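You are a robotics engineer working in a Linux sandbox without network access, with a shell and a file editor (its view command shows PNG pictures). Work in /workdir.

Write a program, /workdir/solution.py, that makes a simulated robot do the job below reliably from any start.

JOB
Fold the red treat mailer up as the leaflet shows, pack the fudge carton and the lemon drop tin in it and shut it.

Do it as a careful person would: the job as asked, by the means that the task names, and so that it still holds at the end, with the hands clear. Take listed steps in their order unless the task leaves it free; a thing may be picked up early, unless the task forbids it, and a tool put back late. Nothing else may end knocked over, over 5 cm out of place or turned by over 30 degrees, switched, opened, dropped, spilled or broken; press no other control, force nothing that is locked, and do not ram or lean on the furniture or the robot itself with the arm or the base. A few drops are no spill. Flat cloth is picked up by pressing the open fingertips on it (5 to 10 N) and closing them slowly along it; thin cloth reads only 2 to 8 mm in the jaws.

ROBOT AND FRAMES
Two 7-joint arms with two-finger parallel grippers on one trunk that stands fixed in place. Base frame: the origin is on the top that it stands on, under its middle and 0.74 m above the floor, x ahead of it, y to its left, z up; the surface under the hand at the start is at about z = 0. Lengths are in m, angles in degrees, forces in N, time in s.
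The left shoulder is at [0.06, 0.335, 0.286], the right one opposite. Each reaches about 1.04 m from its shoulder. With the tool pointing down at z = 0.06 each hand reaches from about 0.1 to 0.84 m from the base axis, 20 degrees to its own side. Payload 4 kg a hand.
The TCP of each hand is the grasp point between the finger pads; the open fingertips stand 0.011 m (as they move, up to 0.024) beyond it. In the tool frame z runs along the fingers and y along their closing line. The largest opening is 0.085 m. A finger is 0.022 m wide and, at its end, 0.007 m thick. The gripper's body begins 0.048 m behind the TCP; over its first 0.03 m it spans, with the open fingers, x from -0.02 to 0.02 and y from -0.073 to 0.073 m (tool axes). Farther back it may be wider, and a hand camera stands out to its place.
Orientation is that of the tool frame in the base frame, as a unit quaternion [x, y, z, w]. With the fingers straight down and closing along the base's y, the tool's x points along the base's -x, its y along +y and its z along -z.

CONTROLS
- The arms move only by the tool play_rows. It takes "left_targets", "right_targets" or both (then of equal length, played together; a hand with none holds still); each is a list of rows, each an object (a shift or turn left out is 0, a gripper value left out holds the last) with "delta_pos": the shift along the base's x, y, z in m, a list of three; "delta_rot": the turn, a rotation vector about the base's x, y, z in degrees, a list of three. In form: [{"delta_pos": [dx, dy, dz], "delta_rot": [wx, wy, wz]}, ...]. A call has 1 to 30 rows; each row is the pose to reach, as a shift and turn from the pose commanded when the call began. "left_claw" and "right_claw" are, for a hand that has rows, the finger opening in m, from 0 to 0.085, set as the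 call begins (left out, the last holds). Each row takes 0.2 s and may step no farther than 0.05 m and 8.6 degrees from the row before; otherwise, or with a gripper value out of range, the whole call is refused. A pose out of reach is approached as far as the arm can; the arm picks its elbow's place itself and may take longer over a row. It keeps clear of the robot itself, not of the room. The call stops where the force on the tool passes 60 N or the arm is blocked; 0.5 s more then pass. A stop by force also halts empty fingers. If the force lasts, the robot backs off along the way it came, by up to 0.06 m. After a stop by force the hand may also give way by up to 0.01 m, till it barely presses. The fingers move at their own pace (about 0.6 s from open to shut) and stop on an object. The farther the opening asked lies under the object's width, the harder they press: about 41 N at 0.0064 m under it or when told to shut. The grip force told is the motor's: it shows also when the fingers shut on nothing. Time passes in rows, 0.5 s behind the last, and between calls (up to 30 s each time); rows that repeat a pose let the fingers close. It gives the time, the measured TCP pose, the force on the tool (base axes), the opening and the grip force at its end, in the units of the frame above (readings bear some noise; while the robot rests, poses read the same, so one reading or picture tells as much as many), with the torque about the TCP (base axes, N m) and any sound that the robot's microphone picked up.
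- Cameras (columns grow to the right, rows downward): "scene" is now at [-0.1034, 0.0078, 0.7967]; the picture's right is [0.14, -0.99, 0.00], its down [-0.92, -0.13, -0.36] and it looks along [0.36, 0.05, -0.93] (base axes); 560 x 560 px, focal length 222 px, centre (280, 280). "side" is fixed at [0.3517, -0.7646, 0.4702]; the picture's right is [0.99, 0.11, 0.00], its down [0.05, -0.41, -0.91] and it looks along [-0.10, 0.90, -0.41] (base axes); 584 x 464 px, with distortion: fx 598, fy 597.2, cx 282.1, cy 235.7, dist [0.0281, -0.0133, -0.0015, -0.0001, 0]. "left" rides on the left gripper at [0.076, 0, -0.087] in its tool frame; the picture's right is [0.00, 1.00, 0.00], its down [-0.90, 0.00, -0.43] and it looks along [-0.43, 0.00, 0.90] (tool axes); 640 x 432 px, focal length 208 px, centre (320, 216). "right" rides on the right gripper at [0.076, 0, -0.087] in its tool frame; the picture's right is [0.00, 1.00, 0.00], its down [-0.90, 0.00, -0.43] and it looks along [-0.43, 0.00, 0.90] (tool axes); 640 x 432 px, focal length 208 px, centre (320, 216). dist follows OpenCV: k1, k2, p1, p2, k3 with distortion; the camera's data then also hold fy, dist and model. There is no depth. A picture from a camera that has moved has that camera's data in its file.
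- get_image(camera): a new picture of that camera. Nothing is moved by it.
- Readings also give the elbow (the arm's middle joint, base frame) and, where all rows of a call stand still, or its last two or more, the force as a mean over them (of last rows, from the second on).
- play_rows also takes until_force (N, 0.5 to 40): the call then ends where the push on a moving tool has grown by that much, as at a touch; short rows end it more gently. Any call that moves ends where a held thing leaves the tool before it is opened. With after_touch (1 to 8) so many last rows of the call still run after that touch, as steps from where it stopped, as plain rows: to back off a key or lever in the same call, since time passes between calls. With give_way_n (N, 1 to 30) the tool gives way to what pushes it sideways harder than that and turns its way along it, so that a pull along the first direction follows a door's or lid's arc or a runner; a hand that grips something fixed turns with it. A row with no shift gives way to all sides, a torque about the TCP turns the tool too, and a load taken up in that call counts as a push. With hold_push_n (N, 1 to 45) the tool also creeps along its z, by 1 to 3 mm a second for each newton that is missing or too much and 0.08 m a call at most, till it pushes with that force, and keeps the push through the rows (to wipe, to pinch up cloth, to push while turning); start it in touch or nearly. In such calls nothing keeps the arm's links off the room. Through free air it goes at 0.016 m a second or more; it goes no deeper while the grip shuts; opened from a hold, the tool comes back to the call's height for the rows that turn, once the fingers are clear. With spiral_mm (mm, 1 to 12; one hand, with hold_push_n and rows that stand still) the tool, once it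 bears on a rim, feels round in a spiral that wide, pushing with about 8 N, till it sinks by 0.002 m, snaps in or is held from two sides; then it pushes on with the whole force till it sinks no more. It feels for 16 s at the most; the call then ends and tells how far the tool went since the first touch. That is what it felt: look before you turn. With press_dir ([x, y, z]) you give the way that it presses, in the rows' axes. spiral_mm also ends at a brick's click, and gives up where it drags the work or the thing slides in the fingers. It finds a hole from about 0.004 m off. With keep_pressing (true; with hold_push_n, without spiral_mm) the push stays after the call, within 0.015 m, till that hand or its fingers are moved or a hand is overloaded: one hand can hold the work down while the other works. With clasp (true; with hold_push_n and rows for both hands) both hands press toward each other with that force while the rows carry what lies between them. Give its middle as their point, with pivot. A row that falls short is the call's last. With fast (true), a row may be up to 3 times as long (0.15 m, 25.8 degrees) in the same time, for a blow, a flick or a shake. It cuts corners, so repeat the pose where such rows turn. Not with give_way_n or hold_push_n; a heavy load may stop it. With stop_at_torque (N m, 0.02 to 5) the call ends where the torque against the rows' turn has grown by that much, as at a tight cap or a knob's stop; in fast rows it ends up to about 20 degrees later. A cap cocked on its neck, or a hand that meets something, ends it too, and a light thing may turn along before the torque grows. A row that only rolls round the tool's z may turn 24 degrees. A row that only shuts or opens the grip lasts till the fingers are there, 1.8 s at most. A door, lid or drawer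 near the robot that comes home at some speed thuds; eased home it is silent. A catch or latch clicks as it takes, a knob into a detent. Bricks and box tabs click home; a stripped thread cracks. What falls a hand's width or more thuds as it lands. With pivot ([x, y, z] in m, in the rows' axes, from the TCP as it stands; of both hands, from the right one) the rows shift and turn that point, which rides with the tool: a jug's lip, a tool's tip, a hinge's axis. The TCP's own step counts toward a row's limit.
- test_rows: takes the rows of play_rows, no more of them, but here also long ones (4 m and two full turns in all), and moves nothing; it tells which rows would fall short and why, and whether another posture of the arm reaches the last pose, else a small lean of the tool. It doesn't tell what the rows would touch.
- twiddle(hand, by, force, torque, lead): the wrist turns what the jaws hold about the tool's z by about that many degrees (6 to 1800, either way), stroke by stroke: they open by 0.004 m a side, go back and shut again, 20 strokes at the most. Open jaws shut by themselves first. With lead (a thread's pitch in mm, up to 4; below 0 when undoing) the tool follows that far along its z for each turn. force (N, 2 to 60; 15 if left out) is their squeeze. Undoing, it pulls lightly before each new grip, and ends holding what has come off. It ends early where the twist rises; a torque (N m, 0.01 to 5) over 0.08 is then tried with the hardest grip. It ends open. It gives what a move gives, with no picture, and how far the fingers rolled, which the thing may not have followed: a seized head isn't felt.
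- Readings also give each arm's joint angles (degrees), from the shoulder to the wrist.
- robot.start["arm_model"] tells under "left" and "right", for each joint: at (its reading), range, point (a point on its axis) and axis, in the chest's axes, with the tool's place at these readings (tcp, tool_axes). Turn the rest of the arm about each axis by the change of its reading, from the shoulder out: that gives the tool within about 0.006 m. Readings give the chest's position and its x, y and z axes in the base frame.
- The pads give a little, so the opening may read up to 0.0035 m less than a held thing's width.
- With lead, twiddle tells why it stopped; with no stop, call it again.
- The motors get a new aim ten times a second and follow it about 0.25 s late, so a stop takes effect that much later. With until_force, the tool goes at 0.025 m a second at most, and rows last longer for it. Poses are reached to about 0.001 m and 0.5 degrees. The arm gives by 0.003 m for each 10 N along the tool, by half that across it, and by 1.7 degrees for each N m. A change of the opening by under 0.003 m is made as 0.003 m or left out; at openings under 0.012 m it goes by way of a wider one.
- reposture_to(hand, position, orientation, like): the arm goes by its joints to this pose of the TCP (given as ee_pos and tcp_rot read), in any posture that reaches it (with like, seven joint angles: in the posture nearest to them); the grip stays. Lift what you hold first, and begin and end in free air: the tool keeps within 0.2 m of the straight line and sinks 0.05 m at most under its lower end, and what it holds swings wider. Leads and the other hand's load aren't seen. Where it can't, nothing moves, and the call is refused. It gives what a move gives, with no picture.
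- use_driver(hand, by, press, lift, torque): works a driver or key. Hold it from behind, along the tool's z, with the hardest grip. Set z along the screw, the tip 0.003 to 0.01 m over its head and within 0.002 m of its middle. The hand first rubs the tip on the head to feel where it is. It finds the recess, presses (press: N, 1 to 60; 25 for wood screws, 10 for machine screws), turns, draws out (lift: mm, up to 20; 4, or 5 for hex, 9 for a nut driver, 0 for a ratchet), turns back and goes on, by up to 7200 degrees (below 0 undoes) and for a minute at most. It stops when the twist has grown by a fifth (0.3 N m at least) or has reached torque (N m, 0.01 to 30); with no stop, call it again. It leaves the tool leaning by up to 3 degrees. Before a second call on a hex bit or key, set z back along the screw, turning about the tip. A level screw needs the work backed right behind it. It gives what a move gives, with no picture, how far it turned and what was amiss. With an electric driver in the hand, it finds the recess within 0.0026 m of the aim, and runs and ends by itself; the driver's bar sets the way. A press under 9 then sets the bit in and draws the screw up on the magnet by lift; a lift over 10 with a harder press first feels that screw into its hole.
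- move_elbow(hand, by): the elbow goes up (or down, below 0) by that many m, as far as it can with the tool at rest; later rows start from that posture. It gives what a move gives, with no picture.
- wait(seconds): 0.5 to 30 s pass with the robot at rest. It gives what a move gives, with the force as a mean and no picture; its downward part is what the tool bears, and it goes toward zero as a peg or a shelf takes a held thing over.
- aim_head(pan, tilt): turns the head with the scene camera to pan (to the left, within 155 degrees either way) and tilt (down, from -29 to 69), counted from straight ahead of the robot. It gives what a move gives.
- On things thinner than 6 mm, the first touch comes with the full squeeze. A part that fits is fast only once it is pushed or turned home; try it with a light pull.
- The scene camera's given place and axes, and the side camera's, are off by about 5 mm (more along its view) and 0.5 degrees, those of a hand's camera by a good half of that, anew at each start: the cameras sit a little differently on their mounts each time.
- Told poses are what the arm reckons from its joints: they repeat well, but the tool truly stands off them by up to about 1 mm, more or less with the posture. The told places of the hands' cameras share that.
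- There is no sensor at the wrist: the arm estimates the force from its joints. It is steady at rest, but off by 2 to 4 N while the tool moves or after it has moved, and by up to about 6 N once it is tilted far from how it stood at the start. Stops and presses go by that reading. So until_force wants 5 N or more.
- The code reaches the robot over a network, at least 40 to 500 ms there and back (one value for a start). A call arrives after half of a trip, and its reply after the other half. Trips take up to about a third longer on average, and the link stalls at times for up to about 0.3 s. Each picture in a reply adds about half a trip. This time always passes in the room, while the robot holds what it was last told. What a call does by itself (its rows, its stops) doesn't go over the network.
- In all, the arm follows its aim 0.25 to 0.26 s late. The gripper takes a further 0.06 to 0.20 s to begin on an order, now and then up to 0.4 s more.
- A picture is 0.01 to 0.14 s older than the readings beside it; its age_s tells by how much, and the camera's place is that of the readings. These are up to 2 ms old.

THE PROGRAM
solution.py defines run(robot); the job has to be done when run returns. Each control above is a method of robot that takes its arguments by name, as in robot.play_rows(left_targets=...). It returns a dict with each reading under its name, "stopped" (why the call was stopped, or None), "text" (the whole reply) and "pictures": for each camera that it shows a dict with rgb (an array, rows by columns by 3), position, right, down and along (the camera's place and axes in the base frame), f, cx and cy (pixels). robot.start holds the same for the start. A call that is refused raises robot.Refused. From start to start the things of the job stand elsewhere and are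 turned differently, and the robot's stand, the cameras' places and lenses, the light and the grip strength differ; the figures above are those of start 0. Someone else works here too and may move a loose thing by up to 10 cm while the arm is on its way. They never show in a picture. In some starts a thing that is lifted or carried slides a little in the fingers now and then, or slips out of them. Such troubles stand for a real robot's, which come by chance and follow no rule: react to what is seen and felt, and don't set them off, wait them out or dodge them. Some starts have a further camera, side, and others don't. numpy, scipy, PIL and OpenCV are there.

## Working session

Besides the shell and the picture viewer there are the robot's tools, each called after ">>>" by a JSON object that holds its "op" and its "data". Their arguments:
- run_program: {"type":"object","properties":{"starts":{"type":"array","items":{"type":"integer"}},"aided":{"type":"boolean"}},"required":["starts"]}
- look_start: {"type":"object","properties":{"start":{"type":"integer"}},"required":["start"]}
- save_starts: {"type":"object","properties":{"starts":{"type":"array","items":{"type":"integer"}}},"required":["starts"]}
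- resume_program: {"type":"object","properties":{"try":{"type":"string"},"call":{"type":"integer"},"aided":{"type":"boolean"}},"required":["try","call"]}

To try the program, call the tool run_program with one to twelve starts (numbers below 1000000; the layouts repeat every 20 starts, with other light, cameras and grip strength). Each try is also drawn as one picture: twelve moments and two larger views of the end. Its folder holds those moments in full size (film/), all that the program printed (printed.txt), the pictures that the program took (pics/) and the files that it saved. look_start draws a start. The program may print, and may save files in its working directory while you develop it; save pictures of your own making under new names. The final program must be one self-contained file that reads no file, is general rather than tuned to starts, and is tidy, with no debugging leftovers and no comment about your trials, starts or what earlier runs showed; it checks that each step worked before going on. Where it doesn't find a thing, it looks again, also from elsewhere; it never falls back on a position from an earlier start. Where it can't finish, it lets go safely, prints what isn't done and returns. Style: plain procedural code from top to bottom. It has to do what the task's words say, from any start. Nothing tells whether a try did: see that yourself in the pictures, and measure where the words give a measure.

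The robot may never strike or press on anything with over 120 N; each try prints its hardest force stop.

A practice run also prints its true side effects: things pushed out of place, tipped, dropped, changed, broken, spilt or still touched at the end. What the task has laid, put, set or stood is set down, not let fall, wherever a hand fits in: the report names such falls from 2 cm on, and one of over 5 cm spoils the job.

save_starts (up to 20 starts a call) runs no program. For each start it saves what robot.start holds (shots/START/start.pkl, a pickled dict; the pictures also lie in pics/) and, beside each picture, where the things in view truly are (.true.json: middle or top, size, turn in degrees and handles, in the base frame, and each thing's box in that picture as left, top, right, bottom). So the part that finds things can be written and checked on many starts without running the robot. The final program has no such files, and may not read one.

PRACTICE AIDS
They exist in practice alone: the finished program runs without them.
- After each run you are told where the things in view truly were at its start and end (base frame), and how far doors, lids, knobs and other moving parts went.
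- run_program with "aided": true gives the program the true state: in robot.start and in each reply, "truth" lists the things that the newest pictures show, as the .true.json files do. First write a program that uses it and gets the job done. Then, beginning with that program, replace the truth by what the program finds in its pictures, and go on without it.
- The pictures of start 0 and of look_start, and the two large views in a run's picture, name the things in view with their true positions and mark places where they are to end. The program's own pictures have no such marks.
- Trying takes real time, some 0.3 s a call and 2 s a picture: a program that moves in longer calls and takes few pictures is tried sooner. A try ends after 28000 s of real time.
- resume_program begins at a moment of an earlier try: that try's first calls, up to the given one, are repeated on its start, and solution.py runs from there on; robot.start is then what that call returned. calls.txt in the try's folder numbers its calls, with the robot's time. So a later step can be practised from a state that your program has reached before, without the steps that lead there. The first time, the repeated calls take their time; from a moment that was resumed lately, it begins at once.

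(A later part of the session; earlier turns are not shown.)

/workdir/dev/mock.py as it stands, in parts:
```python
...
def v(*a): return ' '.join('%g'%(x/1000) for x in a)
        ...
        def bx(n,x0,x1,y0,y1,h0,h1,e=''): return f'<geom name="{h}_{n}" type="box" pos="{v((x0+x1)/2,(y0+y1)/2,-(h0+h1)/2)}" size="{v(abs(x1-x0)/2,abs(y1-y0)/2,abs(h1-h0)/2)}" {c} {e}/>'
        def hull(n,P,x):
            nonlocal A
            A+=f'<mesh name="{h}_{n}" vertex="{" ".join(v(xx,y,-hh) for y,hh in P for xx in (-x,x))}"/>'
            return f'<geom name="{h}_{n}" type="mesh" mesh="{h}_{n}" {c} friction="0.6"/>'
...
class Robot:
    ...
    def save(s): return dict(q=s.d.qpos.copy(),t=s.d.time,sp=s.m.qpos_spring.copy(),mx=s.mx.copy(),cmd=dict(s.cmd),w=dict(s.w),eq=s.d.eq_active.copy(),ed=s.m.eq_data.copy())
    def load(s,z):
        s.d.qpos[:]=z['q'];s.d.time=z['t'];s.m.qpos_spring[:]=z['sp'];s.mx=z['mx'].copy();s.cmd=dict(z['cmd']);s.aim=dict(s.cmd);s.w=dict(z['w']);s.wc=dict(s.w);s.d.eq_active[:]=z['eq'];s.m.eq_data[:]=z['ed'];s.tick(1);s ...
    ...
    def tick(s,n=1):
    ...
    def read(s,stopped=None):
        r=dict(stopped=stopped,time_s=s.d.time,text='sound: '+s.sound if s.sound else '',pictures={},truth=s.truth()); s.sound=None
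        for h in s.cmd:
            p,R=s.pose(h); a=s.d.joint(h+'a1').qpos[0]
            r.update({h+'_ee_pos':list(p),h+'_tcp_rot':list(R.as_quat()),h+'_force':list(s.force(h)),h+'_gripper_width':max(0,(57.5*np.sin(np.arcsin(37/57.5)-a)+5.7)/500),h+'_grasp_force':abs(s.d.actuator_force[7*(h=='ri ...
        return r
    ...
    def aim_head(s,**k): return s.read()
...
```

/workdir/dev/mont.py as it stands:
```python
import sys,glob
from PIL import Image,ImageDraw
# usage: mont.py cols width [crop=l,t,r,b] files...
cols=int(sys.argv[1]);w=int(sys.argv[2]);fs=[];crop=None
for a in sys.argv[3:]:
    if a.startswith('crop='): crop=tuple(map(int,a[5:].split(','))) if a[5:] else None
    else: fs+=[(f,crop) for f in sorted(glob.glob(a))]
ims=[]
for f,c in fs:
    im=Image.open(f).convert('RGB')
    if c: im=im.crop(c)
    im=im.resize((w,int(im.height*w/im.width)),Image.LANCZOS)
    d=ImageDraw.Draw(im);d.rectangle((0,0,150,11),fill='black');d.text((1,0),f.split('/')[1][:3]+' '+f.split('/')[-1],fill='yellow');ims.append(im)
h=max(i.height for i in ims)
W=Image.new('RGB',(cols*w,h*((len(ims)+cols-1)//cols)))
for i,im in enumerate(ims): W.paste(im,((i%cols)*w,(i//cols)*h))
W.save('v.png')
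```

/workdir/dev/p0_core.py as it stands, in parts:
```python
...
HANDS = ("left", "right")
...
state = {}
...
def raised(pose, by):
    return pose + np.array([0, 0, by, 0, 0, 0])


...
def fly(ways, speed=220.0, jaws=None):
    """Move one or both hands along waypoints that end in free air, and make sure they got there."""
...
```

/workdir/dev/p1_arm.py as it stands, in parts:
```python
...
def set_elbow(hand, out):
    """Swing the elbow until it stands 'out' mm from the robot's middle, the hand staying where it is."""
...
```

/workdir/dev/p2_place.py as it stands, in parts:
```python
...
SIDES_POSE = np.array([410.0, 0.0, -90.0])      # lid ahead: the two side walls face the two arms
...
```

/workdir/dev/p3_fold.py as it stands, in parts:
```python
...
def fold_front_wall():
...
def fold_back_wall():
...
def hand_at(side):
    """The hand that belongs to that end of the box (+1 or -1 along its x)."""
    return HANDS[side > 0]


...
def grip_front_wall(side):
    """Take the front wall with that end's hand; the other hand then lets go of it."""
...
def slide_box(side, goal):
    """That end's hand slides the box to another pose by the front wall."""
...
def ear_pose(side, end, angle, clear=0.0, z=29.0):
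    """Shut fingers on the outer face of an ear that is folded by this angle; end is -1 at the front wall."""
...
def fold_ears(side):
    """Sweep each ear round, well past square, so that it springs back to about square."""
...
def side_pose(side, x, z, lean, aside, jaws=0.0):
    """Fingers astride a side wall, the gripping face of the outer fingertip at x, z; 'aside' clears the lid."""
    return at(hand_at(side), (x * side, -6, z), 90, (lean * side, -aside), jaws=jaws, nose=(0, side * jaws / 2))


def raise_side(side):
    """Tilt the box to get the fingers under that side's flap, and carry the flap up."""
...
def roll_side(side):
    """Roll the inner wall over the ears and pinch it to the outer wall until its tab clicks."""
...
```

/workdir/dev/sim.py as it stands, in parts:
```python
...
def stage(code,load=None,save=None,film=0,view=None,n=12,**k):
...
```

>>> {"op": "run_program", "data": {"starts": [0], "aided": true}}

```text
start 0: the program ran to its end; ended at 45 s after 15 calls; force stops 0; side effects: none; picture: runs/034_start0/film.png
truly, at the start (base frame, m): red treat mailer middle [0.297, 0.115, 0.002], turned -28.0 degrees; fudge carton middle [0.249, -0.233, 0.009], turned -180.0 degrees; red treat mailer inside top [0.299, 0.119, 0.003], turned -28.0 degrees; lemon drop tin middle [0.233, -0.081, 0.009], turned 96.0 degrees; red treat mailer right back ear middle [0.433, 0.133, 0.002], turned to 0.0 degrees (shut 90.0, open 0.0); red treat mailer right lid wing middle [0.463, 0.209, 0.002], turned to 0.0 degrees (shut 90.0, open 0.0); red treat mailer right outer wall middle [0.405, 0.058, 0.002], turned to -0.0 degrees (shut 90.0, open 0.0); red treat mailer right wall top middle [0.434, 0.043, 0.002], turned to -0.0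 degrees (shut 90.0, open 0.0); mailer leaflet middle [0.681, 0.2, 0.133], turned -91.0 degrees; red treat mailer back wall middle [0.335, 0.187, 0.002], turned to -0.0 degrees (shut 90.0, open 0.0); red treat mailer right inner wall middle [0.462, 0.029, 0.002], turned to -0.0 degrees (shut 90.0, open 0.0); red treat mailer lid middle [0.371, 0.256, 0.002], turned to -0.0 degrees (shut 90.0, open 0.0); red treat mailer right front ear middle [0.36, -0.007, 0.002], turned to -0.0 degrees (shut 90.0, open 0.0); red treat mailer tuck flap middle [0.406, 0.323, 0.002], turned to -0.0 degrees (shut 90.0, open 0.0); red treat mailer front wall middle [0.26, 0.044, 0.002], turned to 0.0 degrees (shut 90.0, open 0.0); red treat mailer left back ear middle [0.234, 0.238, 0.002], turned to 0.0 degrees (shut 90.0, open 0.0)
truly, at the end (base frame, m): red treat mailer middle [0.297, 0.115, 0.002], turned -28.0 degrees; fudge carton middle [0.249, -0.233, 0.009], turned -180.0 degrees; red treat mailer inside top [0.299, 0.119, 0.003], turned -28.0 degrees; lemon drop tin middle [0.233, -0.081, 0.009], turned 96.0 degrees; red treat mailer right back ear middle [0.433, 0.133, 0.002], turned to 0.0 degrees (shut 90.0, open 0.0); red treat mailer back wall middle [0.335, 0.187, 0.002], turned to -0.0 degrees (shut 90.0, open 0.0); red treat mailer right lid wing middle [0.463, 0.209, 0.002], turned to 0.0 degrees (shut 90.0, open 0.0); red treat mailer right outer wall middle [0.405, 0.058, 0.002], turned to -0.0 degrees (shut 90.0, open 0.0); red treat mailer lid middle [0.371, 0.256, 0.002], turned to -0.0 degrees (shut 90.0, open 0.0); red treat mailer right wall top middle [0.434, 0.043, 0.002], turned to -0.0 degrees (shut 90.0, open 0.0); red treat mailer right inner wall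 middle [0.462, 0.029, 0.002], turned to -0.0 degrees (shut 90.0, open 0.0); red treat mailer right front ear middle [0.36, -0.007, 0.002], turned to -0.0 degrees (shut 90.0, open 0.0); red treat mailer tuck flap middle [0.406, 0.323, 0.002], turned to -0.0 degrees (shut 90.0, open 0.0); red treat mailer front wall middle [0.26, 0.044, 0.002], turned to 0.0 degrees (shut 90.0, open 0.0); red treat mailer left back ear middle [0.234, 0.238, 0.002], turned to 0.0 degrees (shut 90.0, open 0.0); red treat mailer left lid wing middle [0.28, 0.305, 0.002], turned to 0.0 degrees (shut 90.0, open 0.0)
truly, parts that move: red treat mailer right back ear turns from 90 (shut) to 0 (open) degrees: 0 at the start, 0 to 0 on the way, 0 at the end; red treat mailer right lid wing turns from 90 (shut) to 0 (open) degrees: 0 at the start, 0 to 0 on the way, 0 at the end; red treat mailer right outer wall turns from 90 (shut) to 0 (open) degrees: -0 at the start, -0 to -0 on the way, -0 at the end; red treat mailer right wall top turns from 90 (shut) to 0 (open) degrees: -0 at the start, -0 to -0 on the way, -0 at the end; red treat mailer back wall turns from 90 (shut) to 0 (open) degrees: -0 at the start, -0 to -0 on the way, -0 at the end; red treat mailer right inner wall turns from 90 (shut) to 0 (open) degrees: -0 at the start, -0 to -0 on the way, -0 at the end; red treat mailer lid turns from 90 (shut) to 0 (open) degrees: -0 at the start, -0 to -0 on the way, -0 at the end; red treat mailer right front ear turns from 90 (shut) to 0 (open) degrees: -0 at the start, -0 to -0 on the way, -0 at the end
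[array([184., 334., 688.]), array([ 162., -370.,  692.])]
   0 start l e[18 33 69] q[  1  18 -34  82  10  83 145] r e[ 16 -37  69] q[-18  16 -50  88  12  81 146]
   6 A l e[13 33 70] q[  4  10  -9 117 -23  46   2] r e[ 14 -35  70] q[ -7  11 -22 117 -20  45  -1]
  15 set l e[12 21 69] q[ 68  17  70 119 -44  58  25] r e[ 12 -21  69] q[ 68  17  70 118 -43  59  25]
L d[-0.4 -0.  -0.2] z222.3 F[ 2  1 -2] R d[ 0.2 -0.2 -0.1] z222.4 F[ 1  0 -1]
  20 still l e[12 21 69] q[ 68  17  70 119 -44  58  25] r e[ 12 -21  69] q[ 68  17  70 118 -43  59  25]
  22 48 l e[24 24 66] q[ 29  27  55 126 -67  81  66] r e[ 24 -24  66] q[ 30  28  56 126 -67  82  67]
  24 0 l e[ 0 11 64] q[108  32  88 122 -36  40  -1] r e[  0 -11  64] q[108  32  88 122 -37  40   0]
  27 48 l e[24 24 66] q[ 30  28  57 127 -67  82  67] r e[ 24 -24  65] q[ 30  28  57 126 -67  82  66]
  30 0 l e[ 1 11 64] q[107  31  87 122 -35  40  -2] r e[  0 -11  64] q[108  32  88 122 -36  40  -2]
  32 catch l e[21 23 66] q[ 37  25  61 119 -49  70  50] r e[ 21 -22  66] q[ 38  25  62 119 -49  70  50]
  36 ear0 l e[30 18 59] q[ 34  43  61 110 -74  94 -33] r e[ 31 -17  59] q[ 34  43  61 110 -74  94 -33]
  37 ear100 l e[24 16 63] q[ 46  34  66 132 -86  80 -16] r e[ 23 -17  63] q[ 46  34  66 132 -86  79 -16]
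  40 set l e[22 21 65] q[ 39  28  54 132 -84  71 -17] r e[ 23 -21  65] q[ 39  29  54 132 -84  71 -17]
  42 ear0 l e[29 21 62] q[ 28  38  50 110 -71  86 -35] r e[ 30 -21  61] q[ 28  38  51 110 -71  86 -35]
  45 A l e[12 26 70] q[ 55  12  51 118 -37  53  18] r e[ 12 -26  70] q[ 54  12  50 118 -37  53  18]
```

```bash
cd /workdir
cat dev/mock.py; cat dev/sim.py
```

```text
"""Local stand-in: floating grippers + hinged card. Same call API as the robot (no arms, no pictures)."""
import numpy as np, mujoco, cv2
from scipy.spatial.transform import Rotation as Ro
from PIL import Image
HT=1.55
def mir(P): return [(-x,y) for x,y in P]
def rect(x0,x1,y0,y1): return [(x0,y0),(x1,y0),(x1,y1),(x0,y1)]
EAR=[(90,54),(133,54),(137,58),(137,91),(114,105.5),(90,107)]
WING=[(82,112),(92,113.5),(103,119),(116,132),(131,154),(131,185),(82,202)]
PAN={'floor':(None,rect(-93.3,93.3,-51.4,51.4),None,None,0),
 'fw':('floor',rect(-90,90,-109.4,-51.4),(0,-51.4),(-1,0),180),
 'bw':('floor',rect(-90,90,51.4,109.4),(0,51.4),(1,0),180),
 'lid':('bw',rect(-82,82,109.4,209.1),(0,109.4),(1,0),164),
 'tf':('lid',[(-77,209.1),(77,209.1),(77,245),(71,256),(60,261),(-60,261),(-71,256),(-77,245)],(0,209.1),(1,0),154)}
for n,s in (('r',1),('l',-1)):
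    f=(lambda P:P) if s>0 else mir
    PAN[n+'be']=('bw',f(EAR),(90*s,0),(0,-s),53)
    PAN[n+'fe']=('fw',f([(x,-y) for x,y in EAR]),(90*s,0),(0,-s),53)
    PAN[n+'lw']=('lid',f(WING),(82*s,0),(0,-s),90)
    PAN[n+'ow']=('floor',f(rect(93.3,151.3,-53,53)),(93.3*s,0),(0,-s),103)
    PAN[n+'wt']=(n+'ow',f(rect(151.3,158,-49,49)),(151.3*s,0),(0,-s),98)
    PAN[n+'iw']=(n+'wt',f([(158,-48.5),(213.8,-45.5),(213.8,45.5),(158,48.5)]),(158*s,0),(0,-s),97)
def v(*a): return ' '.join('%g'%(x/1000) for x in a)
def xml(box,items,mu):
    A='';
    def body(n):
        nonlocal A
        par,P,h,ax,L=PAN[n]
        A+=f'<mesh name="{n}" vertex="{" ".join(v(x,y,z) for x,y in P for z in (-HT,HT))}"/>'
        s=f'<body name="{n}"'+(f' pos="{v(box[0],box[1],HT)}" euler="0 0 {box[2]}"><freejoint name="box"/>' if par is None else f'><joint name="{n}" pos="{v(*h,0)}" axis="{ax[0]} {ax[1]} 0" range="-10 178" stiffness="{.22*L/180}" damping="{.012*L/180}" armature="2e-5"/>')
        (x0,y0),(x1,y1)=np.min(P,0),np.max(P,0)
        shape=f'type="box" pos="{v((x0+x1)/2,(y0+y1)/2,0)}" size="{v((x1-x0)/2,(y1-y0)/2,HT)}"' if len(P)==4 and 'iw' not in n else f'type="mesh" mesh="{n}"'
        s+=f'<geom name="{n}" {shape} density="150" friction="{mu}" rgba=".8 .15 .12 1"/>'
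        return s+''.join(body(c) for c in PAN if PAN[c][0]==n)+'</body>'
    B=body('floor');ACT='';EQ='';EX=''
    for n in 'rl': EX+=f'<exclude body1="{n}ow" body2="{n}iw"/><exclude body1="floor" body2="{n}iw"/>'
    for h,bit in (('left',2),('right',4)):
        c=f'contype="{bit}" conaffinity="{7-bit}" rgba=".2 .2 .2 1" mass="0.01"'
        def bx(n,x0,x1,y0,y1,h0,h1,e=''): return f'<geom name="{h}_{n}" type="box" pos="{v((x0+x1)/2,(y0+y1)/2,-(h0+h1)/2)}" size="{v(abs(x1-x0)/2,abs(y1-y0)/2,abs(h1-h0)/2)}" {c} {e}/>'
        def hull(n,P,x):
            nonlocal A
            A+=f'<mesh name="{h}_{n}" vertex="{" ".join(v(xx,y,-hh) for y,hh in P for xx in (-x,x))}"/>'
            return f'<geom name="{h}_{n}" type="mesh" mesh="{h}_{n}" {c} friction="0.6"/>'
        B+=f'<body name="{h}_t" mocap="true"><site name="{h}_t"/></body><body name="{h}" gravcomp="1"><joint type="free" name="{h}" damping="0"/><inertial pos="0 0 0" mass="0.5" diaginertia=".004 .004 .004"/><site name="{h}"/>'
        B+=hull('palm',[(-19,49),(19,49),(39,80),(37,100),(-37,100),(-39,80)],12)+f'<geom name="{h}_cyl" type="cylinder" pos="0 0 -.2" size=".038 .1" {c}/>'
        B+=bx('back',-56,-30,-16,16,85,121)+bx('cam',63,98,-15,15,84,113)+bx('stalk',37,70,-8,8,102,122)+bx('vis',37,76,-46,46,135,166)+f'<geom name="{h}_wrist" type="sphere" pos="0 0 -.309" size=".065" {c}/>'
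        for k,s in (('a',1),('b',-1)):
            m=lambda P:[(s*y,hh) for y,hh in P]
            B+=f'<body gravcomp="1"><joint name="{h}{k}3" pos="{v(0,s*30.6,-83.5)}" axis="{s} 0 0" armature="1e-3"/>'+hull('coup'+k,m([(63,37),(73,37),(68,92),(56,92),(54,80)]),17)+hull('drv'+k,m([(30,78),(60,82),(60,93),(30,89)]),7)+'</body>'
            B+=f'<body gravcomp="1"><joint name="{h}{k}1" pos="{v(0,s*13.2,-77.5)}" axis="{s} 0 0" armature="1e-3" damping=".3"/>'+hull('link'+k,m([(46,29),(55,36),(17,82),(9,74)]),19)
            B+=f'<body gravcomp="1"><joint name="{h}{k}2" pos="{v(0,s*50.2,-33.5)}" axis="{s} 0 0" armature="1e-3"/>'+bx('pad'+k,-11,11,s*42.7,s*49.7,-11,26.5,'friction="0.9" priority="1" solref="0.004 1" solimp=".95 .99 .001"')+hull('bk'+k,m([(49.7,-4.5),(54.5,-4.5),(55.5,30),(49.7,30)]),10)+hull('fol'+k,m([(47,27),(55,27),(72,34),(72,44),(47,40)]),13)+'</body></body>'
            EQ+=f'<joint joint1="{h}{k}2" joint2="{h}{k}1" polycoef="0 -1 0 0 0" solref=".004 1" solimp=".99 .999 .001"/><joint joint1="{h}{k}3" joint2="{h}{k}1" polycoef="0 1 0 0 0" solref=".004 1" solimp=".99 .999 .001"/>'
        EQ+=f'<joint joint1="{h}b1" joint2="{h}a1" polycoef="0 1 0 0 0" solref=".004 1" solimp=".99 .999 .001"/>'
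        B+='</body>'
        for i,kp in enumerate((5000,5000,3300,34,34,34)):
            ACT+=f'<position site="{h}" refsite="{h}_t" gear="{" ".join("1" if j==i else "0" for j in range(6))}" kp="{kp}"/>'
        ACT+=f'<position joint="{h}a1" kp="60" forcerange="-4 4"/>'
    (cx,cy,ca),(tx,ty)=items
    B+=f'<body name="carton" pos="{v(cx,cy,9)}" euler="0 0 {ca}"><freejoint/><geom name="carton" type="box" size="{v(47.5,21,9)}" mass=".06" friction="{mu}" rgba=".1 .1 .6 1"/></body><body name="tin" pos="{v(tx,ty,8.5)}"><freejoint/><geom name="tin" type="cylinder" size="{v(25.5,8.5)}" mass=".035" friction="{mu}" rgba=".9 .8 .1 1"/></body>'
    for n in 'rl': EQ+=f'<connect name="{n}tab" body1="{n}iw" body2="floor" anchor="0 0 0" active="false" solref=".01 1"/>'
    return f'<mujoco><option timestep="0.002" integrator="implicitfast" cone="elliptic" impratio="10" noslip_iterations="4"><flag multiccd="enable"/></option><default><geom solref=".006 1" solimp=".95 .99 .001"/></default><asset>{A}</asset><worldbody><geom name="table" type="plane" size="2 2 1" friction="{mu}"/><geom name="LEAFLET" type="box" size=".002 .5 .16" pos=".621 0 .13" euler="0 35 0" contype="1" conaffinity="6" rgba="1 1 1 1"/><geom name="POST" type="box" size=".05 .025 .045" pos=".025 0 .045" contype="1" conaffinity="6" rgba="1 1 1 1"/>{B}</worldbody><contact>{EX}</contact><equality>{EQ}</equality><actuator>{ACT}</actuator></mujoco>'
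class Refused(Exception): pass
class Robot:
    Refused=Refused
    def __init__(s,box=(285,-105,0),items=((200,-360,0),(400,-360)),mu=0.45,keep=0.58,iso=1.0):
        s.m=m=mujoco.MjModel.from_xml_string(xml(box,items,mu)); s.d=d=mujoco.MjData(m)
        s.J=[n for n in PAN if n!='floor']; s.qa=np.array([m.joint(n).qposadr[0] for n in s.J]); s.mx=np.zeros(len(s.J)); s.keep=keep; s.iso=iso
        s.cmd={};s.w={};s.wc={};s.log=[];s.touch={};s.frames=[]
        for h,y in (('left',.2),('right',-.2)):
            s.cmd[h]=(np.array([.43,y,.3]),Ro.from_quat([0,1,0,0])); a=m.joint(h).qposadr[0]; d.qpos[a:a+7]=[.43,y,.3,0,0,1,0]; s.w[h]=s.wc[h]=.085
            a=m.joint(h).dofadr[0]; m.dof_damping[a:a+6]=[90,90,90,.7,.7,.7]
        s.aim=dict(s.cmd); s.tick(10); s.start=s.read()
    def save(s): return dict(q=s.d.qpos.copy(),t=s.d.time,sp=s.m.qpos_spring.copy(),mx=s.mx.copy(),cmd=dict(s.cmd),w=dict(s.w),eq=s.d.eq_active.copy(),ed=s.m.eq_data.copy())
    def load(s,z):
        s.d.qpos[:]=z['q'];s.d.time=z['t'];s.m.qpos_spring[:]=z['sp'];s.mx=z['mx'].copy();s.cmd=dict(z['cmd']);s.aim=dict(s.cmd);s.w=dict(z['w']);s.wc=dict(s.w);s.d.eq_active[:]=z['eq'];s.m.eq_data[:]=z['ed'];s.tick(1);s.start=s.read()
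    def ang(s): return dict(zip(s.J,np.degrees(s.d.qpos[s.qa])))
    def tick(s,n=1):
        m,d=s.m,s.d
        for _ in range(n):
            for i,h in enumerate(('left','right')):
                d.mocap_pos[i]=s.aim[h][0]; d.mocap_quat[i]=np.roll(s.aim[h][1].as_quat(),1)
                s.wc[h]+=np.clip(s.w[h]-s.wc[h],-.003,.003)
                d.ctrl[7*i+6]=np.arcsin(37/57.5)-np.arcsin((s.wc[h]*500-5.7-(2 if s.wc[h]<.001 else 0))/57.5)
            mujoco.mj_step(m,d,10)
            q=np.degrees(d.qpos[s.qa]);q0=np.degrees(m.qpos_spring[s.qa]); s.mx=np.maximum(s.mx,q)
            e=q-q0; lim=9+(1-s.keep)*np.where(e>0,np.maximum(q,s.mx*s.iso),s.mx*s.iso)
            q0+=np.sign(e)*(np.maximum(abs(e)-lim,0)+np.maximum(np.minimum(abs(e),lim)-.82*lim,0)*.02/2.5); m.qpos_spring[s.qa]=np.radians(q0)
            for k,sg in (('r',1),('l',-1)):
                E=m.equality(k+'tab').id
                if not d.eq_active[E] and q[s.J.index(k+'iw')]>50:
                    b=d.body(k+'iw');f=d.body('floor');p=f.xmat.reshape(3,3).T@(b.xpos+b.xmat.reshape(3,3)@[sg*.2138,0,0]-f.xpos)
                    if abs(p[0]-sg*.0866)<.0015 and p[2]<.0045: m.eq_data[E][:6]=[sg*.2138,0,0,sg*.0866,0,.0022]; d.eq_active[E]=1; s.sound='a click'
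            for i in range(d.ncon):
                a,b=m.geom(d.contact[i].geom1).name,m.geom(d.contact[i].geom2).name
                if '_' in a+b:
                    f=np.zeros(6);mujoco.mj_contactForce(m,d,i,f);k=tuple(sorted((a,b),key=lambda n:'_' not in n))
                    if f[0]>.05: s.touch[k]=max(s.touch.get(k,0),f[0])
    sound=None
    def pose(s,h): b=s.d.body(h); return b.xpos.copy(),Ro.from_quat(np.roll(b.xquat,-1))
    def force(s,h):
        i=7*(h=='right'); return -s.aim[h][1].apply(s.d.actuator_force[i:i+3])
    def read(s,stopped=None):
        r=dict(stopped=stopped,time_s=s.d.time,text='sound: '+s.sound if s.sound else '',pictures={},truth=s.truth()); s.sound=None
        for h in s.cmd:
            p,R=s.pose(h); a=s.d.joint(h+'a1').qpos[0]
            r.update({h+'_ee_pos':list(p),h+'_tcp_rot':list(R.as_quat()),h+'_force':list(s.force(h)),h+'_gripper_width':max(0,(57.5*np.sin(np.arcsin(37/57.5)-a)+5.7)/500),h+'_grasp_force':abs(s.d.actuator_force[7*(h=='right')+6])*10,h+'_elbow':[0.2,0.0,0.6],h+'_joint angles':[0]*7})
        return r
    def truth(s):
        T=[]
        for n,b in (('red treat mailer','floor'),('fudge carton','carton'),('lemon drop tin','tin')):
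            b=s.d.body(b);M=b.xmat.reshape(3,3);T.append(dict(name=n,centre=list(np.round(b.xpos,4)),yaw=round(np.degrees(np.arctan2(M[1,0],M[0,0])),1),tilt=round(np.degrees(np.arccos(min(1,M[2,2]))))))
        return T+[dict(name=n,now=a) for n,a in s.ang().items()]
    def get_image(s,camera): return dict(stopped=None,text='',pictures={},truth=s.truth())
    def aim_head(s,**k): return s.read()
    def wait(s,seconds): s.tick(int(seconds*50)+20); return s.read()
    def play_rows(s,left_targets=None,right_targets=None,left_claw=None,right_claw=None,until_force=None,hold_push_n=None,press_dir=None,fast=False):
        T={h:t for h,t in (('left',left_targets),('right',right_targets)) if t}
        for h,w in (('left',left_claw),('right',right_claw)):
            if w is not None: assert h in T and 0<=w<=.085; s.w[h]=w
        P={h:[s.cmd[h]]+[(s.cmd[h][0]+r['delta_pos'],Ro.from_rotvec(r['delta_rot'],degrees=True)*s.cmd[h][1]) for r in T[h]] for h in T}
        n=len(next(iter(T.values()))); assert 1<=n<=30 and all(len(t)==n for t in T.values())
        for h in T:
            for a,b in zip(P[h],P[h][1:]):
                assert np.linalg.norm(a[0]-b[0])<=.05 and np.degrees((b[1]*a[1].inv()).magnitude())<=8.6,'row too long'
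                w=1000*b[0]+b[1].apply([0,0,-310]);dd=np.linalg.norm(w-(60,335 if h=='left' else -335,286))
                if dd<260: k=(h+'_wrist','HOLE');s.touch[k]=max(s.touch.get(k,0),261-dd)
                if abs(w[1])>355: k=(h+'_wrist','WIDE');s.touch[k]=max(s.touch.get(k,0),abs(w[1])-354)
            P[h]+=[P[h][-1]]*3
        off=np.zeros(3);F0={h:s.force(h) for h in T};stop=None
        for i in range(n+3):
            k=10 if not until_force else max(10,int(max(np.linalg.norm(P[h][i+1][0]-P[h][i][0]) for h in T)/.0005))
            for j in range(k):
                for h in T:
                    (p0,R0),(p1,R1)=P[h][i:i+2];t=(j+1)/k
                    if hold_push_n: off+=np.array(press_dir)*np.clip((hold_push_n+s.force(h)@press_dir)*.002,-.016,.016)*.02
                    s.aim[h]=(p0+(p1-p0)*t+off,Ro.from_rotvec((R1*R0.inv()).as_rotvec()*t)*R0)
                s.tick()
                for h in T:
                    if np.linalg.norm(s.force(h))>60: stop='force'
                    if until_force and np.linalg.norm(s.force(h)-F0[h])>until_force: stop='touch'
                if stop: break
            if stop: break
            if s.film and i%s.film==s.film-1: s.snap()
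        for h in s.cmd: s.cmd[h]=s.aim[h]=(s.pose(h)[0],s.aim[h][1]) if stop else s.aim[h]
        s.tick(10); return s.read(stop)
    film=0; view=(-90,15)
    def snap(s,label=''):
        m,d=s.m,s.d;f=d.body('floor');M=f.xmat.reshape(3,3);yaw=np.arctan2(M[1,0],M[0,0]);az,el=np.radians(s.view[:2]);az+=yaw
        e=np.array([np.cos(az)*np.cos(el),np.sin(az)*np.cos(el),np.sin(el)]);r=np.array([-np.sin(az),np.cos(az),0]);u=np.cross(e,r);sc=s.view[2] if len(s.view)>2 else 1.0
        c=np.array([*f.xpos[:2],.085/sc])+(M@np.array(s.view[3])/1000 if len(s.view)>3 else 0);im=np.full((260,380,3),235,np.uint8);L=[]
        for g in range(3,m.ngeom):
            t=m.geom_type[g];z=m.geom_size[g]
            if t==7: i=m.geom_dataid[g];V=m.mesh_vert[m.mesh_vertadr[i]:m.mesh_vertadr[i]+m.mesh_vertnum[i]]
            elif t==6: V=np.array([(a,b,k) for a in(-1,1) for b in(-1,1) for k in(-1,1)])*z
            elif t==5: V=np.array([(z[0]*np.cos(a),z[0]*np.sin(a),k*z[1]) for a in np.arange(12)*np.pi/6 for k in(-1,1)])
            else: continue
            V=V@d.geom_xmat[g].reshape(3,3).T+d.geom_xpos[g]-c;n=m.geom(g).name
            L.append(((V@e).mean()-(n=='floor'),cv2.convexHull((16*np.c_[190+V@r*1000*sc,130-V@u*1000*sc]).astype(np.int32)),(90,140,220) if n.startswith('left_') else (90,200,120) if n.startswith('right_') else tuple(int(255*x) for x in m.geom_rgba[g][:3])))
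        for _,H,col in sorted(L,key=lambda a:a[0]):
            o=im.copy();cv2.fillConvexPoly(o,H,col,16,4);im=cv2.addWeighted(o,.55,im,.45,0);cv2.polylines(im,[H],True,(0,0,0),1,16,4)
        cv2.putText(im,'%.1f %s'%(d.time,label),(3,12),0,.42,(0,0,0));s.frames.append(im)
    def sheet(s,n=12,cols=4):
        F=[s.frames[i] for i in np.unique(np.linspace(0,len(s.frames)-1,n).astype(int))];F+=[F[0]*0]*(-len(F)%cols)
        Image.fromarray(np.vstack([np.hstack(F[i:i+cols]) for i in range(0,len(F),cols)])).save('v.png')
import sys,pickle,time,glob; sys.path.insert(0,'dev')
from mock import *
def program():
    G={}
    for f in sorted(glob.glob('dev/p[0-9]_*.py'))+['dev/dbg.py']: exec(compile(open(f).read(),f,'exec'),G)
    return G
def stage(code,load=None,save=None,film=0,view=None,n=12,**k):
    G=program();R=Robot(**k);R.film=film
    if view: R.view=view
    if load:
        z=pickle.load(open(f'dev/{load}.pkl','rb'));R.load(z[0])
    G['begin'](R);G['R']=R;G['true_box']()
    if load: G['state'].update(z[1])
    t=time.time()
    try: exec(code,G)
    except G['GiveUp'] as e: G['note']('GIVEUP '+str(e))
    if save: pickle.dump((R.save(),{k:v for k,v in G['state'].items() if k not in('robot','reading')}),open(f'dev/{save}.pkl','wb'))
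    if R.frames: R.sheet(n)
    print('real %.0f s'%(time.time()-t)); return R
```

```bash
cd /workdir; python3 - <<'E'
s=open('dev/mock.py').read()
a=s.index("            B+=f'<body gravcomp=\"1\"><joint name=\"{h}{k}3\"")
b=s.index("        B+='</body>'\n        for i,kp")
new='''            LIM='solimplimit=".95 .99 .001" solreflimit=".005 1"'
            B+=f'<body name="{h}{k}d" gravcomp="1"><joint name="{h}{k}3" pos="{v(0,s*30.6,-83.5)}" axis="{s} 0 0" armature="5e-3" damping=".3"/>'+hull('drv'+k,m([(30,78),(60,82),(60,93),(30,89)]),7)
            B+=f'<body name="{h}{k}c" gravcomp="1"><joint name="{h}{k}4" pos="{v(0,s*62.1,-87.2)}" axis="{s} 0 0" range="-90 0" armature="1e-3" {LIM}/>'+hull('coup'+k,m([(63,37),(73,37),(68,92),(56,92),(54,80)]),17)+'</body></body>'
            B+=f'<body gravcomp="1"><joint name="{h}{k}1" pos="{v(0,s*13.2,-77.5)}" axis="{s} 0 0" armature="1e-3" range="-17 50" stiffness=".05" springref="150" damping=".002"/>'+hull('link'+k,m([(46,29),(55,36),(17,82),(9,74)]),19)
            B+=f'<body name="{h}{k}f" gravcomp="1"><joint name="{h}{k}2" pos="{v(0,s*50.2,-33.5)}" axis="{s} 0 0" armature="1e-3" range="-55 50"/>'+bx('pad'+k,-11,11,s*42.7,s*49.7,-11,26.5,'friction="0.9" priority="1" solref="0.004 1" solimp=".95 .99 .001"')+hull('bk'+k,m([(49.7,-4.5),(54.5,-4.5),(55.5,30),(49.7,30)]),10)+hull('fol'+k,m([(47,27),(55,27),(72,34),(72,44),(47,40)]),13)+'</body></body>'
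            EQ+=f'<connect body1="{h}{k}f" body2="{h}{k}c" anchor="{v(0,s*68.2,-40)}" solref=".005 1" solimp=".95 .99 .001"/>'
        EQ+=f'<joint joint1="{h}b3" joint2="{h}a3" polycoef="0 1 0 0 0" solref=".004 1" solimp=".99 .999 .001"/>'
        EX+=''.join(f'<exclude body1="{h}{k}f" body2="{h}{k}c"/>' for k in 'ab')
'''
s=s[:a]+new+s[b:]
s=s.replace('''ACT+=f'<position joint="{h}a1" kp="60" forcerange="-4 4"/>\'''','''ACT+=f'<position joint="{h}a3" kp="60" forcerange="-4 4"/>\'''').replace("a=s.d.joint(h+'a1').qpos[0]","a=s.d.joint(h+'a3').qpos[0]")
# pads of one hand meet each other
s=s.replace('''{B}</worldbody><contact>{EX}''','''{B}</worldbody><contact>{EX}<pair geom1="left_pada" geom2="left_padb" solref=".004 1"/><pair geom1="right_pada" geom2="right_padb" solref=".004 1"/>''')
s=s.replace('damping="{.012*L/180}" armature','damping="{.012*L/180}" frictionloss="{.22*L/180*.06}" armature').replace("lim=9+(1-s.keep)","lim=12+(1-s.keep)")
s=s.replace("            for i in range(d.ncon):","""            for h in s.cmd:
                for k in 'ab':
                    c=-np.degrees(d.joint(h+k+'4').qpos[0])
                    if c>3: s.touch[(h+'_'+k,'CURL')]=max(s.touch.get((h+'_'+k,'CURL'),0),c)
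            for i in range(d.ncon):""")
s=s.replace("                    if f[0]>.05:","                    if f[0]>.05 and a[:4]!=b[:4]:")
# arm shadow
s=s.replace("class Refused","""import pickle
ST=pickle.load(open('shots/0/start.pkl','rb'));AM=ST['arm_model']
def fk(h,q):
    M=AM[h];R=np.eye(3);t=np.array(ST['chest position']);P=[];A=[]
    for a,z,p,ax in zip(q,M['at'],np.array(M['point']),np.array(M['axis'])):
        w=R@p+t;P.append(w);A.append(R@ax);R=R@cv2.Rodrigues(ax*np.radians(a-z))[0];t=w-R@p
    return R@M['tcp']+t,R@np.array(M['tool_axes']).T,np.array(P),np.array(A)
def ik(h,q,p,Rg,n=3):
    for _ in range(n):
        t,R,P,A=fk(h,q);e=np.r_[p-t,cv2.Rodrigues(Rg.as_matrix()@R.T)[0].ravel()];J=np.r_[np.cross(A,t-P).T,A.T]
        q=q+np.degrees(J.T@np.linalg.solve(J@J.T+1e-5*np.eye(6),e))
    return q
class Refused""")
s=s.replace("for h,y in (('left',.2),('right',-.2)):\n            s.cmd[h]=(np.array([.43,y,.3]),Ro.from_quat([0,1,0,0])); a=m.joint(h).qposadr[0]; d.qpos[a:a+7]=[.43,y,.3,0,0,1,0];","s.q={h:np.array(ST[h+'_joint angles']) for h in AM}\n        for h in ('left','right'):\n            s.cmd[h]=(np.array(ST[h+'_ee_pos']),Ro.from_quat([0,1,0,0])); a=m.joint(h).qposadr[0]; d.qpos[a:a+7]=[*ST[h+'_ee_pos'],0,0,1,0];")
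s=s.replace("def save(s): return dict(","def save(s): return dict(arm=dict(s.q),").replace("s.d.qpos[:]=z['q'];","s.q=dict(z['arm']);s.d.qpos[:]=z['q'];")
s=s.replace("h+'_elbow':[0.2,0.0,0.6],h+'_joint angles':[0]*7})","h+'_elbow':list(fk(h,s.q[h])[2][3]),h+'_joint angles':list(s.q[h])})\n        r.update({k:ST[k] for k in ('arm_model','chest axes','chest position')})")
s=s.replace("            if stop: break\n            if s.film","""            for h in T:
                s.q[h]=q=ik(h,s.q[h],*s.aim[h]);e=abs(fk(h,q)[2][3][1])*1000;lo,hi=np.array(AM[h]['range']).T;o=np.maximum(lo+3-q,q-hi+3)
                if e>335: k=(h+'_elbow','OUT');s.touch[k]=max(s.touch.get(k,0),e)
                if e<90: k=(h+'_elbow','IN');s.touch[k]=max(s.touch.get(k,0),91-e)
                if o.max()>0: k=(h+'_q%d'%(o.argmax()+1),'LIMIT');s.touch[k]=max(s.touch.get(k,0),o.max()+1)
            if stop: break
            if s.film""")
s=s.replace("    def aim_head(","    def reposture_to(s,hand,position,orientation,like): s.q[hand]=ik(hand,np.array(like),np.array(position),Ro.from_quat(orientation)); s.tick(100); return s.read()\n    def aim_head(")
open('dev/mock.py','w').write(s)
E
cat > t.py <<'E'
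import sys; sys.path.insert(0,'dev')
from sim import *
stage('''
state["box"]=SIDES_POSE+0.
def show(w):
    r=state["reading"]
    print("%4.0f"%r["time_s"],w,*["%s e%s q%s"%(h[0],np.round(100*np.array(r[h+"_elbow"])).astype(int),np.round(r[h+"_joint angles"]).astype(int)) for h in HANDS])
def both(x,z,l,a): fly({hand_at(s):[raised(side_pose(s,x,z,l,a),150)] for s in (1,-1)})
both(150,50,20,5);show("A")
for h in HANDS: set_elbow(h,200)
show("set")
for i in range(2):
    both(150,50,48,5);show("48");both(100,30,0,22);show("0")
both(236,15,25,0);show("catch")
fly({hand_at(s):[raised(ear_pose(s,1,0),150)] for s in (1,-1)});show("ear0")
fly({hand_at(s):[raised(ear_pose(s,1,100),150)] for s in (1,-1)});show("ear100")
''')
E
python3 t.py
```

```text
   6 A l e[13 33 70] q[  4  10  -9 117 -24  46   3] r e[ 14 -35  70] q[ -8  11 -23 117 -20  45  -1]
  10 set l e[12 20 68] q[ 70  19  74 119 -46  60  28] r e[ 12 -20  68] q[ 70  19  74 119 -45  60  28]
  12 48 l e[24 23 65] q[ 30  28  58 126 -68  83  67] r e[ 24 -23  65] q[ 30  28  57 126 -68  83  67]
  14 0 l e[ 1 12 65] q[107  29  85 122 -32  38  -6] r e[  1 -12  65] q[107  29  85 122 -32  38  -6]
  16 48 l e[24 24 66] q[ 29  28  56 126 -67  82  67] r e[ 24 -24  66] q[ 29  28  56 126 -67  82  67]
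  18 0 l e[ 2 14 66] q[106  26  81 122 -26  36 -12] r e[  2 -14  66] q[106  26  81 122 -26  36 -12]
  20 catch l e[21 24 67] q[ 35  24  57 119 -47  68  48] r e[ 21 -24  67] q[ 35  24  57 119 -47  68  48]
  24 ear0 l e[30 19 60] q[ 32  41  58 110 -73  91 -33] r e[ 30 -19  60] q[ 32  41  58 110 -73  91 -33]
  25 ear100 l e[23 18 64] q[ 43  32  61 132 -85  76 -16] r e[ 23 -18  64] q[ 43  32  61 132 -85  76 -16]
real 5 s
```

```bash
cd /workdir; cat > t.py <<'E'
import sys; sys.path.insert(0,'dev')
from sim import *
stage('''
ONLY[0]="^(bw|fw|lid|tf|.[fb]e)"
for h in HANDS: set_elbow(h,230)
fold_front_wall();fold_back_wall()
''',save='walls')
stage('''
ONLY[0]="^(bw|fw|lid|tf|.[fb]e)"
fly({"left":[raised(state["pose"]["left"],30),np.array([380,230,230,45,0,0.])]})
grip_front_wall(1); slide_box(1,SIDES_POSE+(0,-30,0)); fold_ears(-1); grip_front_wall(-1); slide_box(-1,SIDES_POSE+(0,30,0)); fold_ears(1)
''',load='walls',save='ears')
stage('''
ONLY[0]="^(bw|fw|r)"
raise_side(1);roll_side(1)
''',load='ears',film=3,view=(-90,5,1.3,(70,0,0)),n=16)
E
python3 t.py
```

```text
  18 GIVEUP the left hand finds nothing to press on  | off 0.5 3.3 0.3 tilt 0  || Lelbow~IN:89 Relbow~IN:90 La~CURL:16 Lb~CURL:16
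real 4 s
  28 GIVEUP the front wall is not in the fingers  | off 0.6 3.2 0.4 tilt 0  || La~CURL:16 Lb~CURL:16 Lelbow~IN:85 Relbow~IN:89
real 1 s
  31 GIVEUP a hand was stopped on its way: force  | off 0.6 3.2 0.4 tilt 0  || Relbow~IN:76 Rcoupa~LEAFLET:43
real 0 s
```

```bash
cd /workdir; grep -n "play_rows" runs/024_start13/calls.txt | head -14 | tr '\n' ';'; python3 dev/mont.py 2 700 $(ls runs/024_start13/pics/*.png | head -0) runs/024_start13/film/01_*.png runs/024_start13/film/02_*.png; ls runs/024_start13/pics | head -20 | tr '\n' ' '; ls runs/020_start13/pics | head -20| tr '\n' ' '; cat runs/024_start13/printed.txt | head -20 | cut -c1-200
```

```text
2:2 7.3 s play_rows;3:3 8.5 s play_rows;4:4 12.5 s play_rows;5:5 18.9 s play_rows;7:7 19.7 s play_rows;9:9 26.0 s play_rows;10:10 27.3 s play_rows;11:11 28.1 s play_rows;12:12 28.8 s play_rows;13:13 29.8 s play_rows;14:14 33.5 s play_rows;16:16 35.2 s play_rows;17:17 36.3 s play_rows;18:18 37.1 s play_rows;013_side.json 013_side.png 022_side.json 022_side.png 029_side.json 029_side.png 034_side.json 034_side.png 044_side.json 044_side.png 052_side.json 052_side.png 059_side.json 059_side.png 082_side.json 082_side.png 083_side.json 083_side.png 092_side.json 092_side.png 012_side.json 012_side.png 021_side.json 021_side.png 028_side.json 028_side.png 035_side.json 035_side.png 042_side.json 042_side.png 049_side.json 049_side.png 056_side.json 056_side.png 063_side.json 063_side.png 070_side.json 070_side.png 077_side.json 077_side.png   34 lift R d[0. 0. 0.] z50.7 F[  2 -13   1] -1.0 | off 0.0 0.0 0.0 tilt 0 fw=27 | elb L[ 2 56] R[-23  66] q7 -53 -99
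  36 probe 14.9 | elb L[ 2 56] R[-23  65] q7 -54 -97
  42 lift R d[0. 0. 0.] z46.6 F[ 3 -5 -1] 7.9 | off 0.9 3.0 1.0 tilt 0 fw=34 | elb L[ 2 56] R[-44  62] q7 -54 -71
  50 swung right [ 2.  -3.6  1.5] | elb L[ 2 56] R[-41  62] q7 -54 -76
  52 front wall  | off 0.9 3.0 1.0 tilt 0 fw=77 | elb L[ 2 56] R[-41  66] q7 -54 -73
  65 lift L d[0. 0. 0.] z48.6 F[ 1 13  0] -1.7 | off -1.0 1.0 0.0 tilt 0 fw=77 tf=28 | elb L[ 7 60] R[-24  55] q7 -62 -100
  68 probe 0.7 | elb L[ 7 60] R[-24  55] q7 -57 -100
  73 lift L d[0. 0. 0.] z48.1 F[ 2 -1 -2] 49.2 | off -1.0 1.0 0.0 tilt 0 fw=77 tf=6 | elb L[ 6 60] R[-24  55] q7 -69 -100
  77 probe 13.6 | elb L[ 7 60] R[-24  55] q7 -59 -100
  82 lift L d[0. 0. 0.] z43.0 F[ 1 10  1] 1.5 | off -1.0 1.0 0.0 tilt 0 fw=77 tf=33 | elb L[17 62] R[-24  55] q7 -20 -100
  85 swung left [ 0.   5.4 -0.1] | elb L[17 63] R[-24  55] q7 -24 -100
  88 tuck  | elb L[14 64] R[-24  55] q7 -51 -100
  96 gripped 2.7 | elb L[12 64] R[-42  55] q7 -2 -86
 102 drawn [2.9 1.7 2.4] [ 0.9 -3.3 32.3] | elb L[ 6 61] R[-42  55] q7 -43 -86
 110 let go  | elb L[24 70] R[-28  58] q7 -72 -54
 124 swung [0.7 5.5 1.3] | elb L[13 60] R[-27  57] q7 -32 -56
 126 back wall  | off -1.0 -1.0 1.0 tilt 0 bw=77 fw=77 tf=36 | elb L[22 60] R[-27  57] q7 -9 -56
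     > stopped in row 3 (right hand): the held thing left the tool; the comma
 140 slid  | off 2.0 1.0 0.0 tilt 0 bw=70 fw=89 tf=36 | elb L[28 70] R[-28  64] q7 -53 -103
 150 ear L d[-1.9 -2.6 -0.7] z44.3 F[1 2 1] | off 2.0 1.0 0.0 tilt 0 bw=71 fw=90 lbe=144 | elb L[24 56] R[-27  64] q7 14 -104
```

```bash
cd /workdir; sed -i "s/friction=\"0.9\" priority/friction=\"1.2\" priority/" dev/mock.py; sed -i 's/^for h in HANDS: set_elbow(h,230)$//' t.py; sed -i "s/if e<90: k=(h+'_elbow','IN');s.touch\[k\]=max(s.touch.get(k,0),91-e)/pass/" dev/mock.py; python3 t.py
```

```text
  18 lift R d[0. 0. 0.] z52.9 F[ 1 -4  0] 53.4 | off -7.7 50.4 5.9 tilt 0 fw=29 || Relbow~OUT:370 La~CURL:12 Lb~CURL:12
  25 lift R d[0. 0. 0.] z52.5 F[ 0 -2  0] 61.3 | off -7.6 49.9 5.8 tilt 0 fw=10 || La~CURL:12 Lb~CURL:12 Lback~right_back:1
  32 lift R d[0. 0. 0.] z52.7 F[ 0 -2  0] 60.7 | off -7.7 49.9 5.8 tilt 0 fw=10 || La~CURL:12 Lb~CURL:12 Lback~right_back:1
  39 lift R d[0. 0. 0.] z47.7 F[0 0 0] 60.6 | off -7.7 49.8 5.8 tilt 0 fw=10 || La~CURL:12 Lb~CURL:12 Lback~right_back:1 Relbow~OUT:409
  52 swung right [-0.  0. -0.] | off -7.7 49.8 5.8 tilt 0 fw=9 || La~CURL:12 Lb~CURL:12 Relbow~OUT:476
  54 front wall  | off -7.7 49.8 5.8 tilt 0 fw=9 || La~CURL:12 Lb~CURL:12 Relbow~OUT:442
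  68 lift L d[0. 0. 0.] z49.7 F[0 0 0] 38.3 | off -11.1 34.9 3.9 tilt 0 fw=9 || La~CURL:13 Lb~CURL:13 Relbow~OUT:422 Ra~CURL:13 Rb~CURL:13 Rpadb~rlw:6
  75 lift L d[0. 0. 0.] z49.4 F[ 0  6 -1] 53.1 | off -30.2 6.3 -1.0 tilt 0 fw=8 || Ra~CURL:13 Rb~CURL:13 Rpadb~rlw:5 Lback~right_back:2
  82 lift L d[0. 0. 0.] z49.1 F[ 1 14 -3] 56.8 | off -77.2 -40.1 -11.9 tilt 0 fw=8 lid=2 tf=23 || Ra~CURL:14 Rb~CURL:13 Rpadb~rlw:3 Lback~right_back:8
  90 lift L d[0. 0. 0.] z44.6 F[0 0 0] 60.1 | off -77.0 -38.8 -11.9 tilt 0 fw=8 tf=6 || Ra~CURL:14 Rb~CURL:10 Lback~right_back:9
  95 swung left [ 0. -0. -0.] | off -77.0 -38.8 -11.9 tilt 0 fw=8 tf=6 || Ra~CURL:12 Rb~CURL:10 Lelbow~OUT:383
  96 tuck  | off -77.0 -38.8 -11.9 tilt 0 fw=8 tf=6 || Ra~CURL:12 Rb~CURL:10 Lelbow~OUT:353
 107 gripped 0.2 | off -72.7 -43.2 -11.6 tilt 0 fw=7 tf=5 || Ra~CURL:12 Rb~CURL:10 Relbow~OUT:413 Rpadb~rbe:6
 113 drawn [ 0. -0. -0.] [ 6.9 13.6 22.3] | off -72.6 -43.6 -11.4 tilt 0 fw=7 tf=5 || Ra~CURL:11 Rb~CURL:7 Rpadb~rbe:6
 121 let go  | off -82.3 -43.5 -11.2 tilt 0 fw=7 tf=5 || Ra~CURL:13 Rb~CURL:7 Rpadb~rbe:6 Relbow~OUT:420
 126 GIVEUP the right hand finds nothing to press on  | off -82.3 -43.5 -11.2 tilt 0 fw=7 tf=5 || Ra~CURL:18 Rb~CURL:18
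real 18 s
 134 GIVEUP the front wall is not in the fingers  | off -82.3 -43.5 -11.2 tilt 0 fw=7 tf=5 || Ra~CURL:19 Rb~CURL:19 Relbow~OUT:375
real 1 s
 136 GIVEUP a hand was stopped on its way: force  | off -82.3 -43.5 -11.2 tilt 0 fw=7 || Relbow~OUT:380 Rcoupa~LEAFLET:43
real 0 s
```

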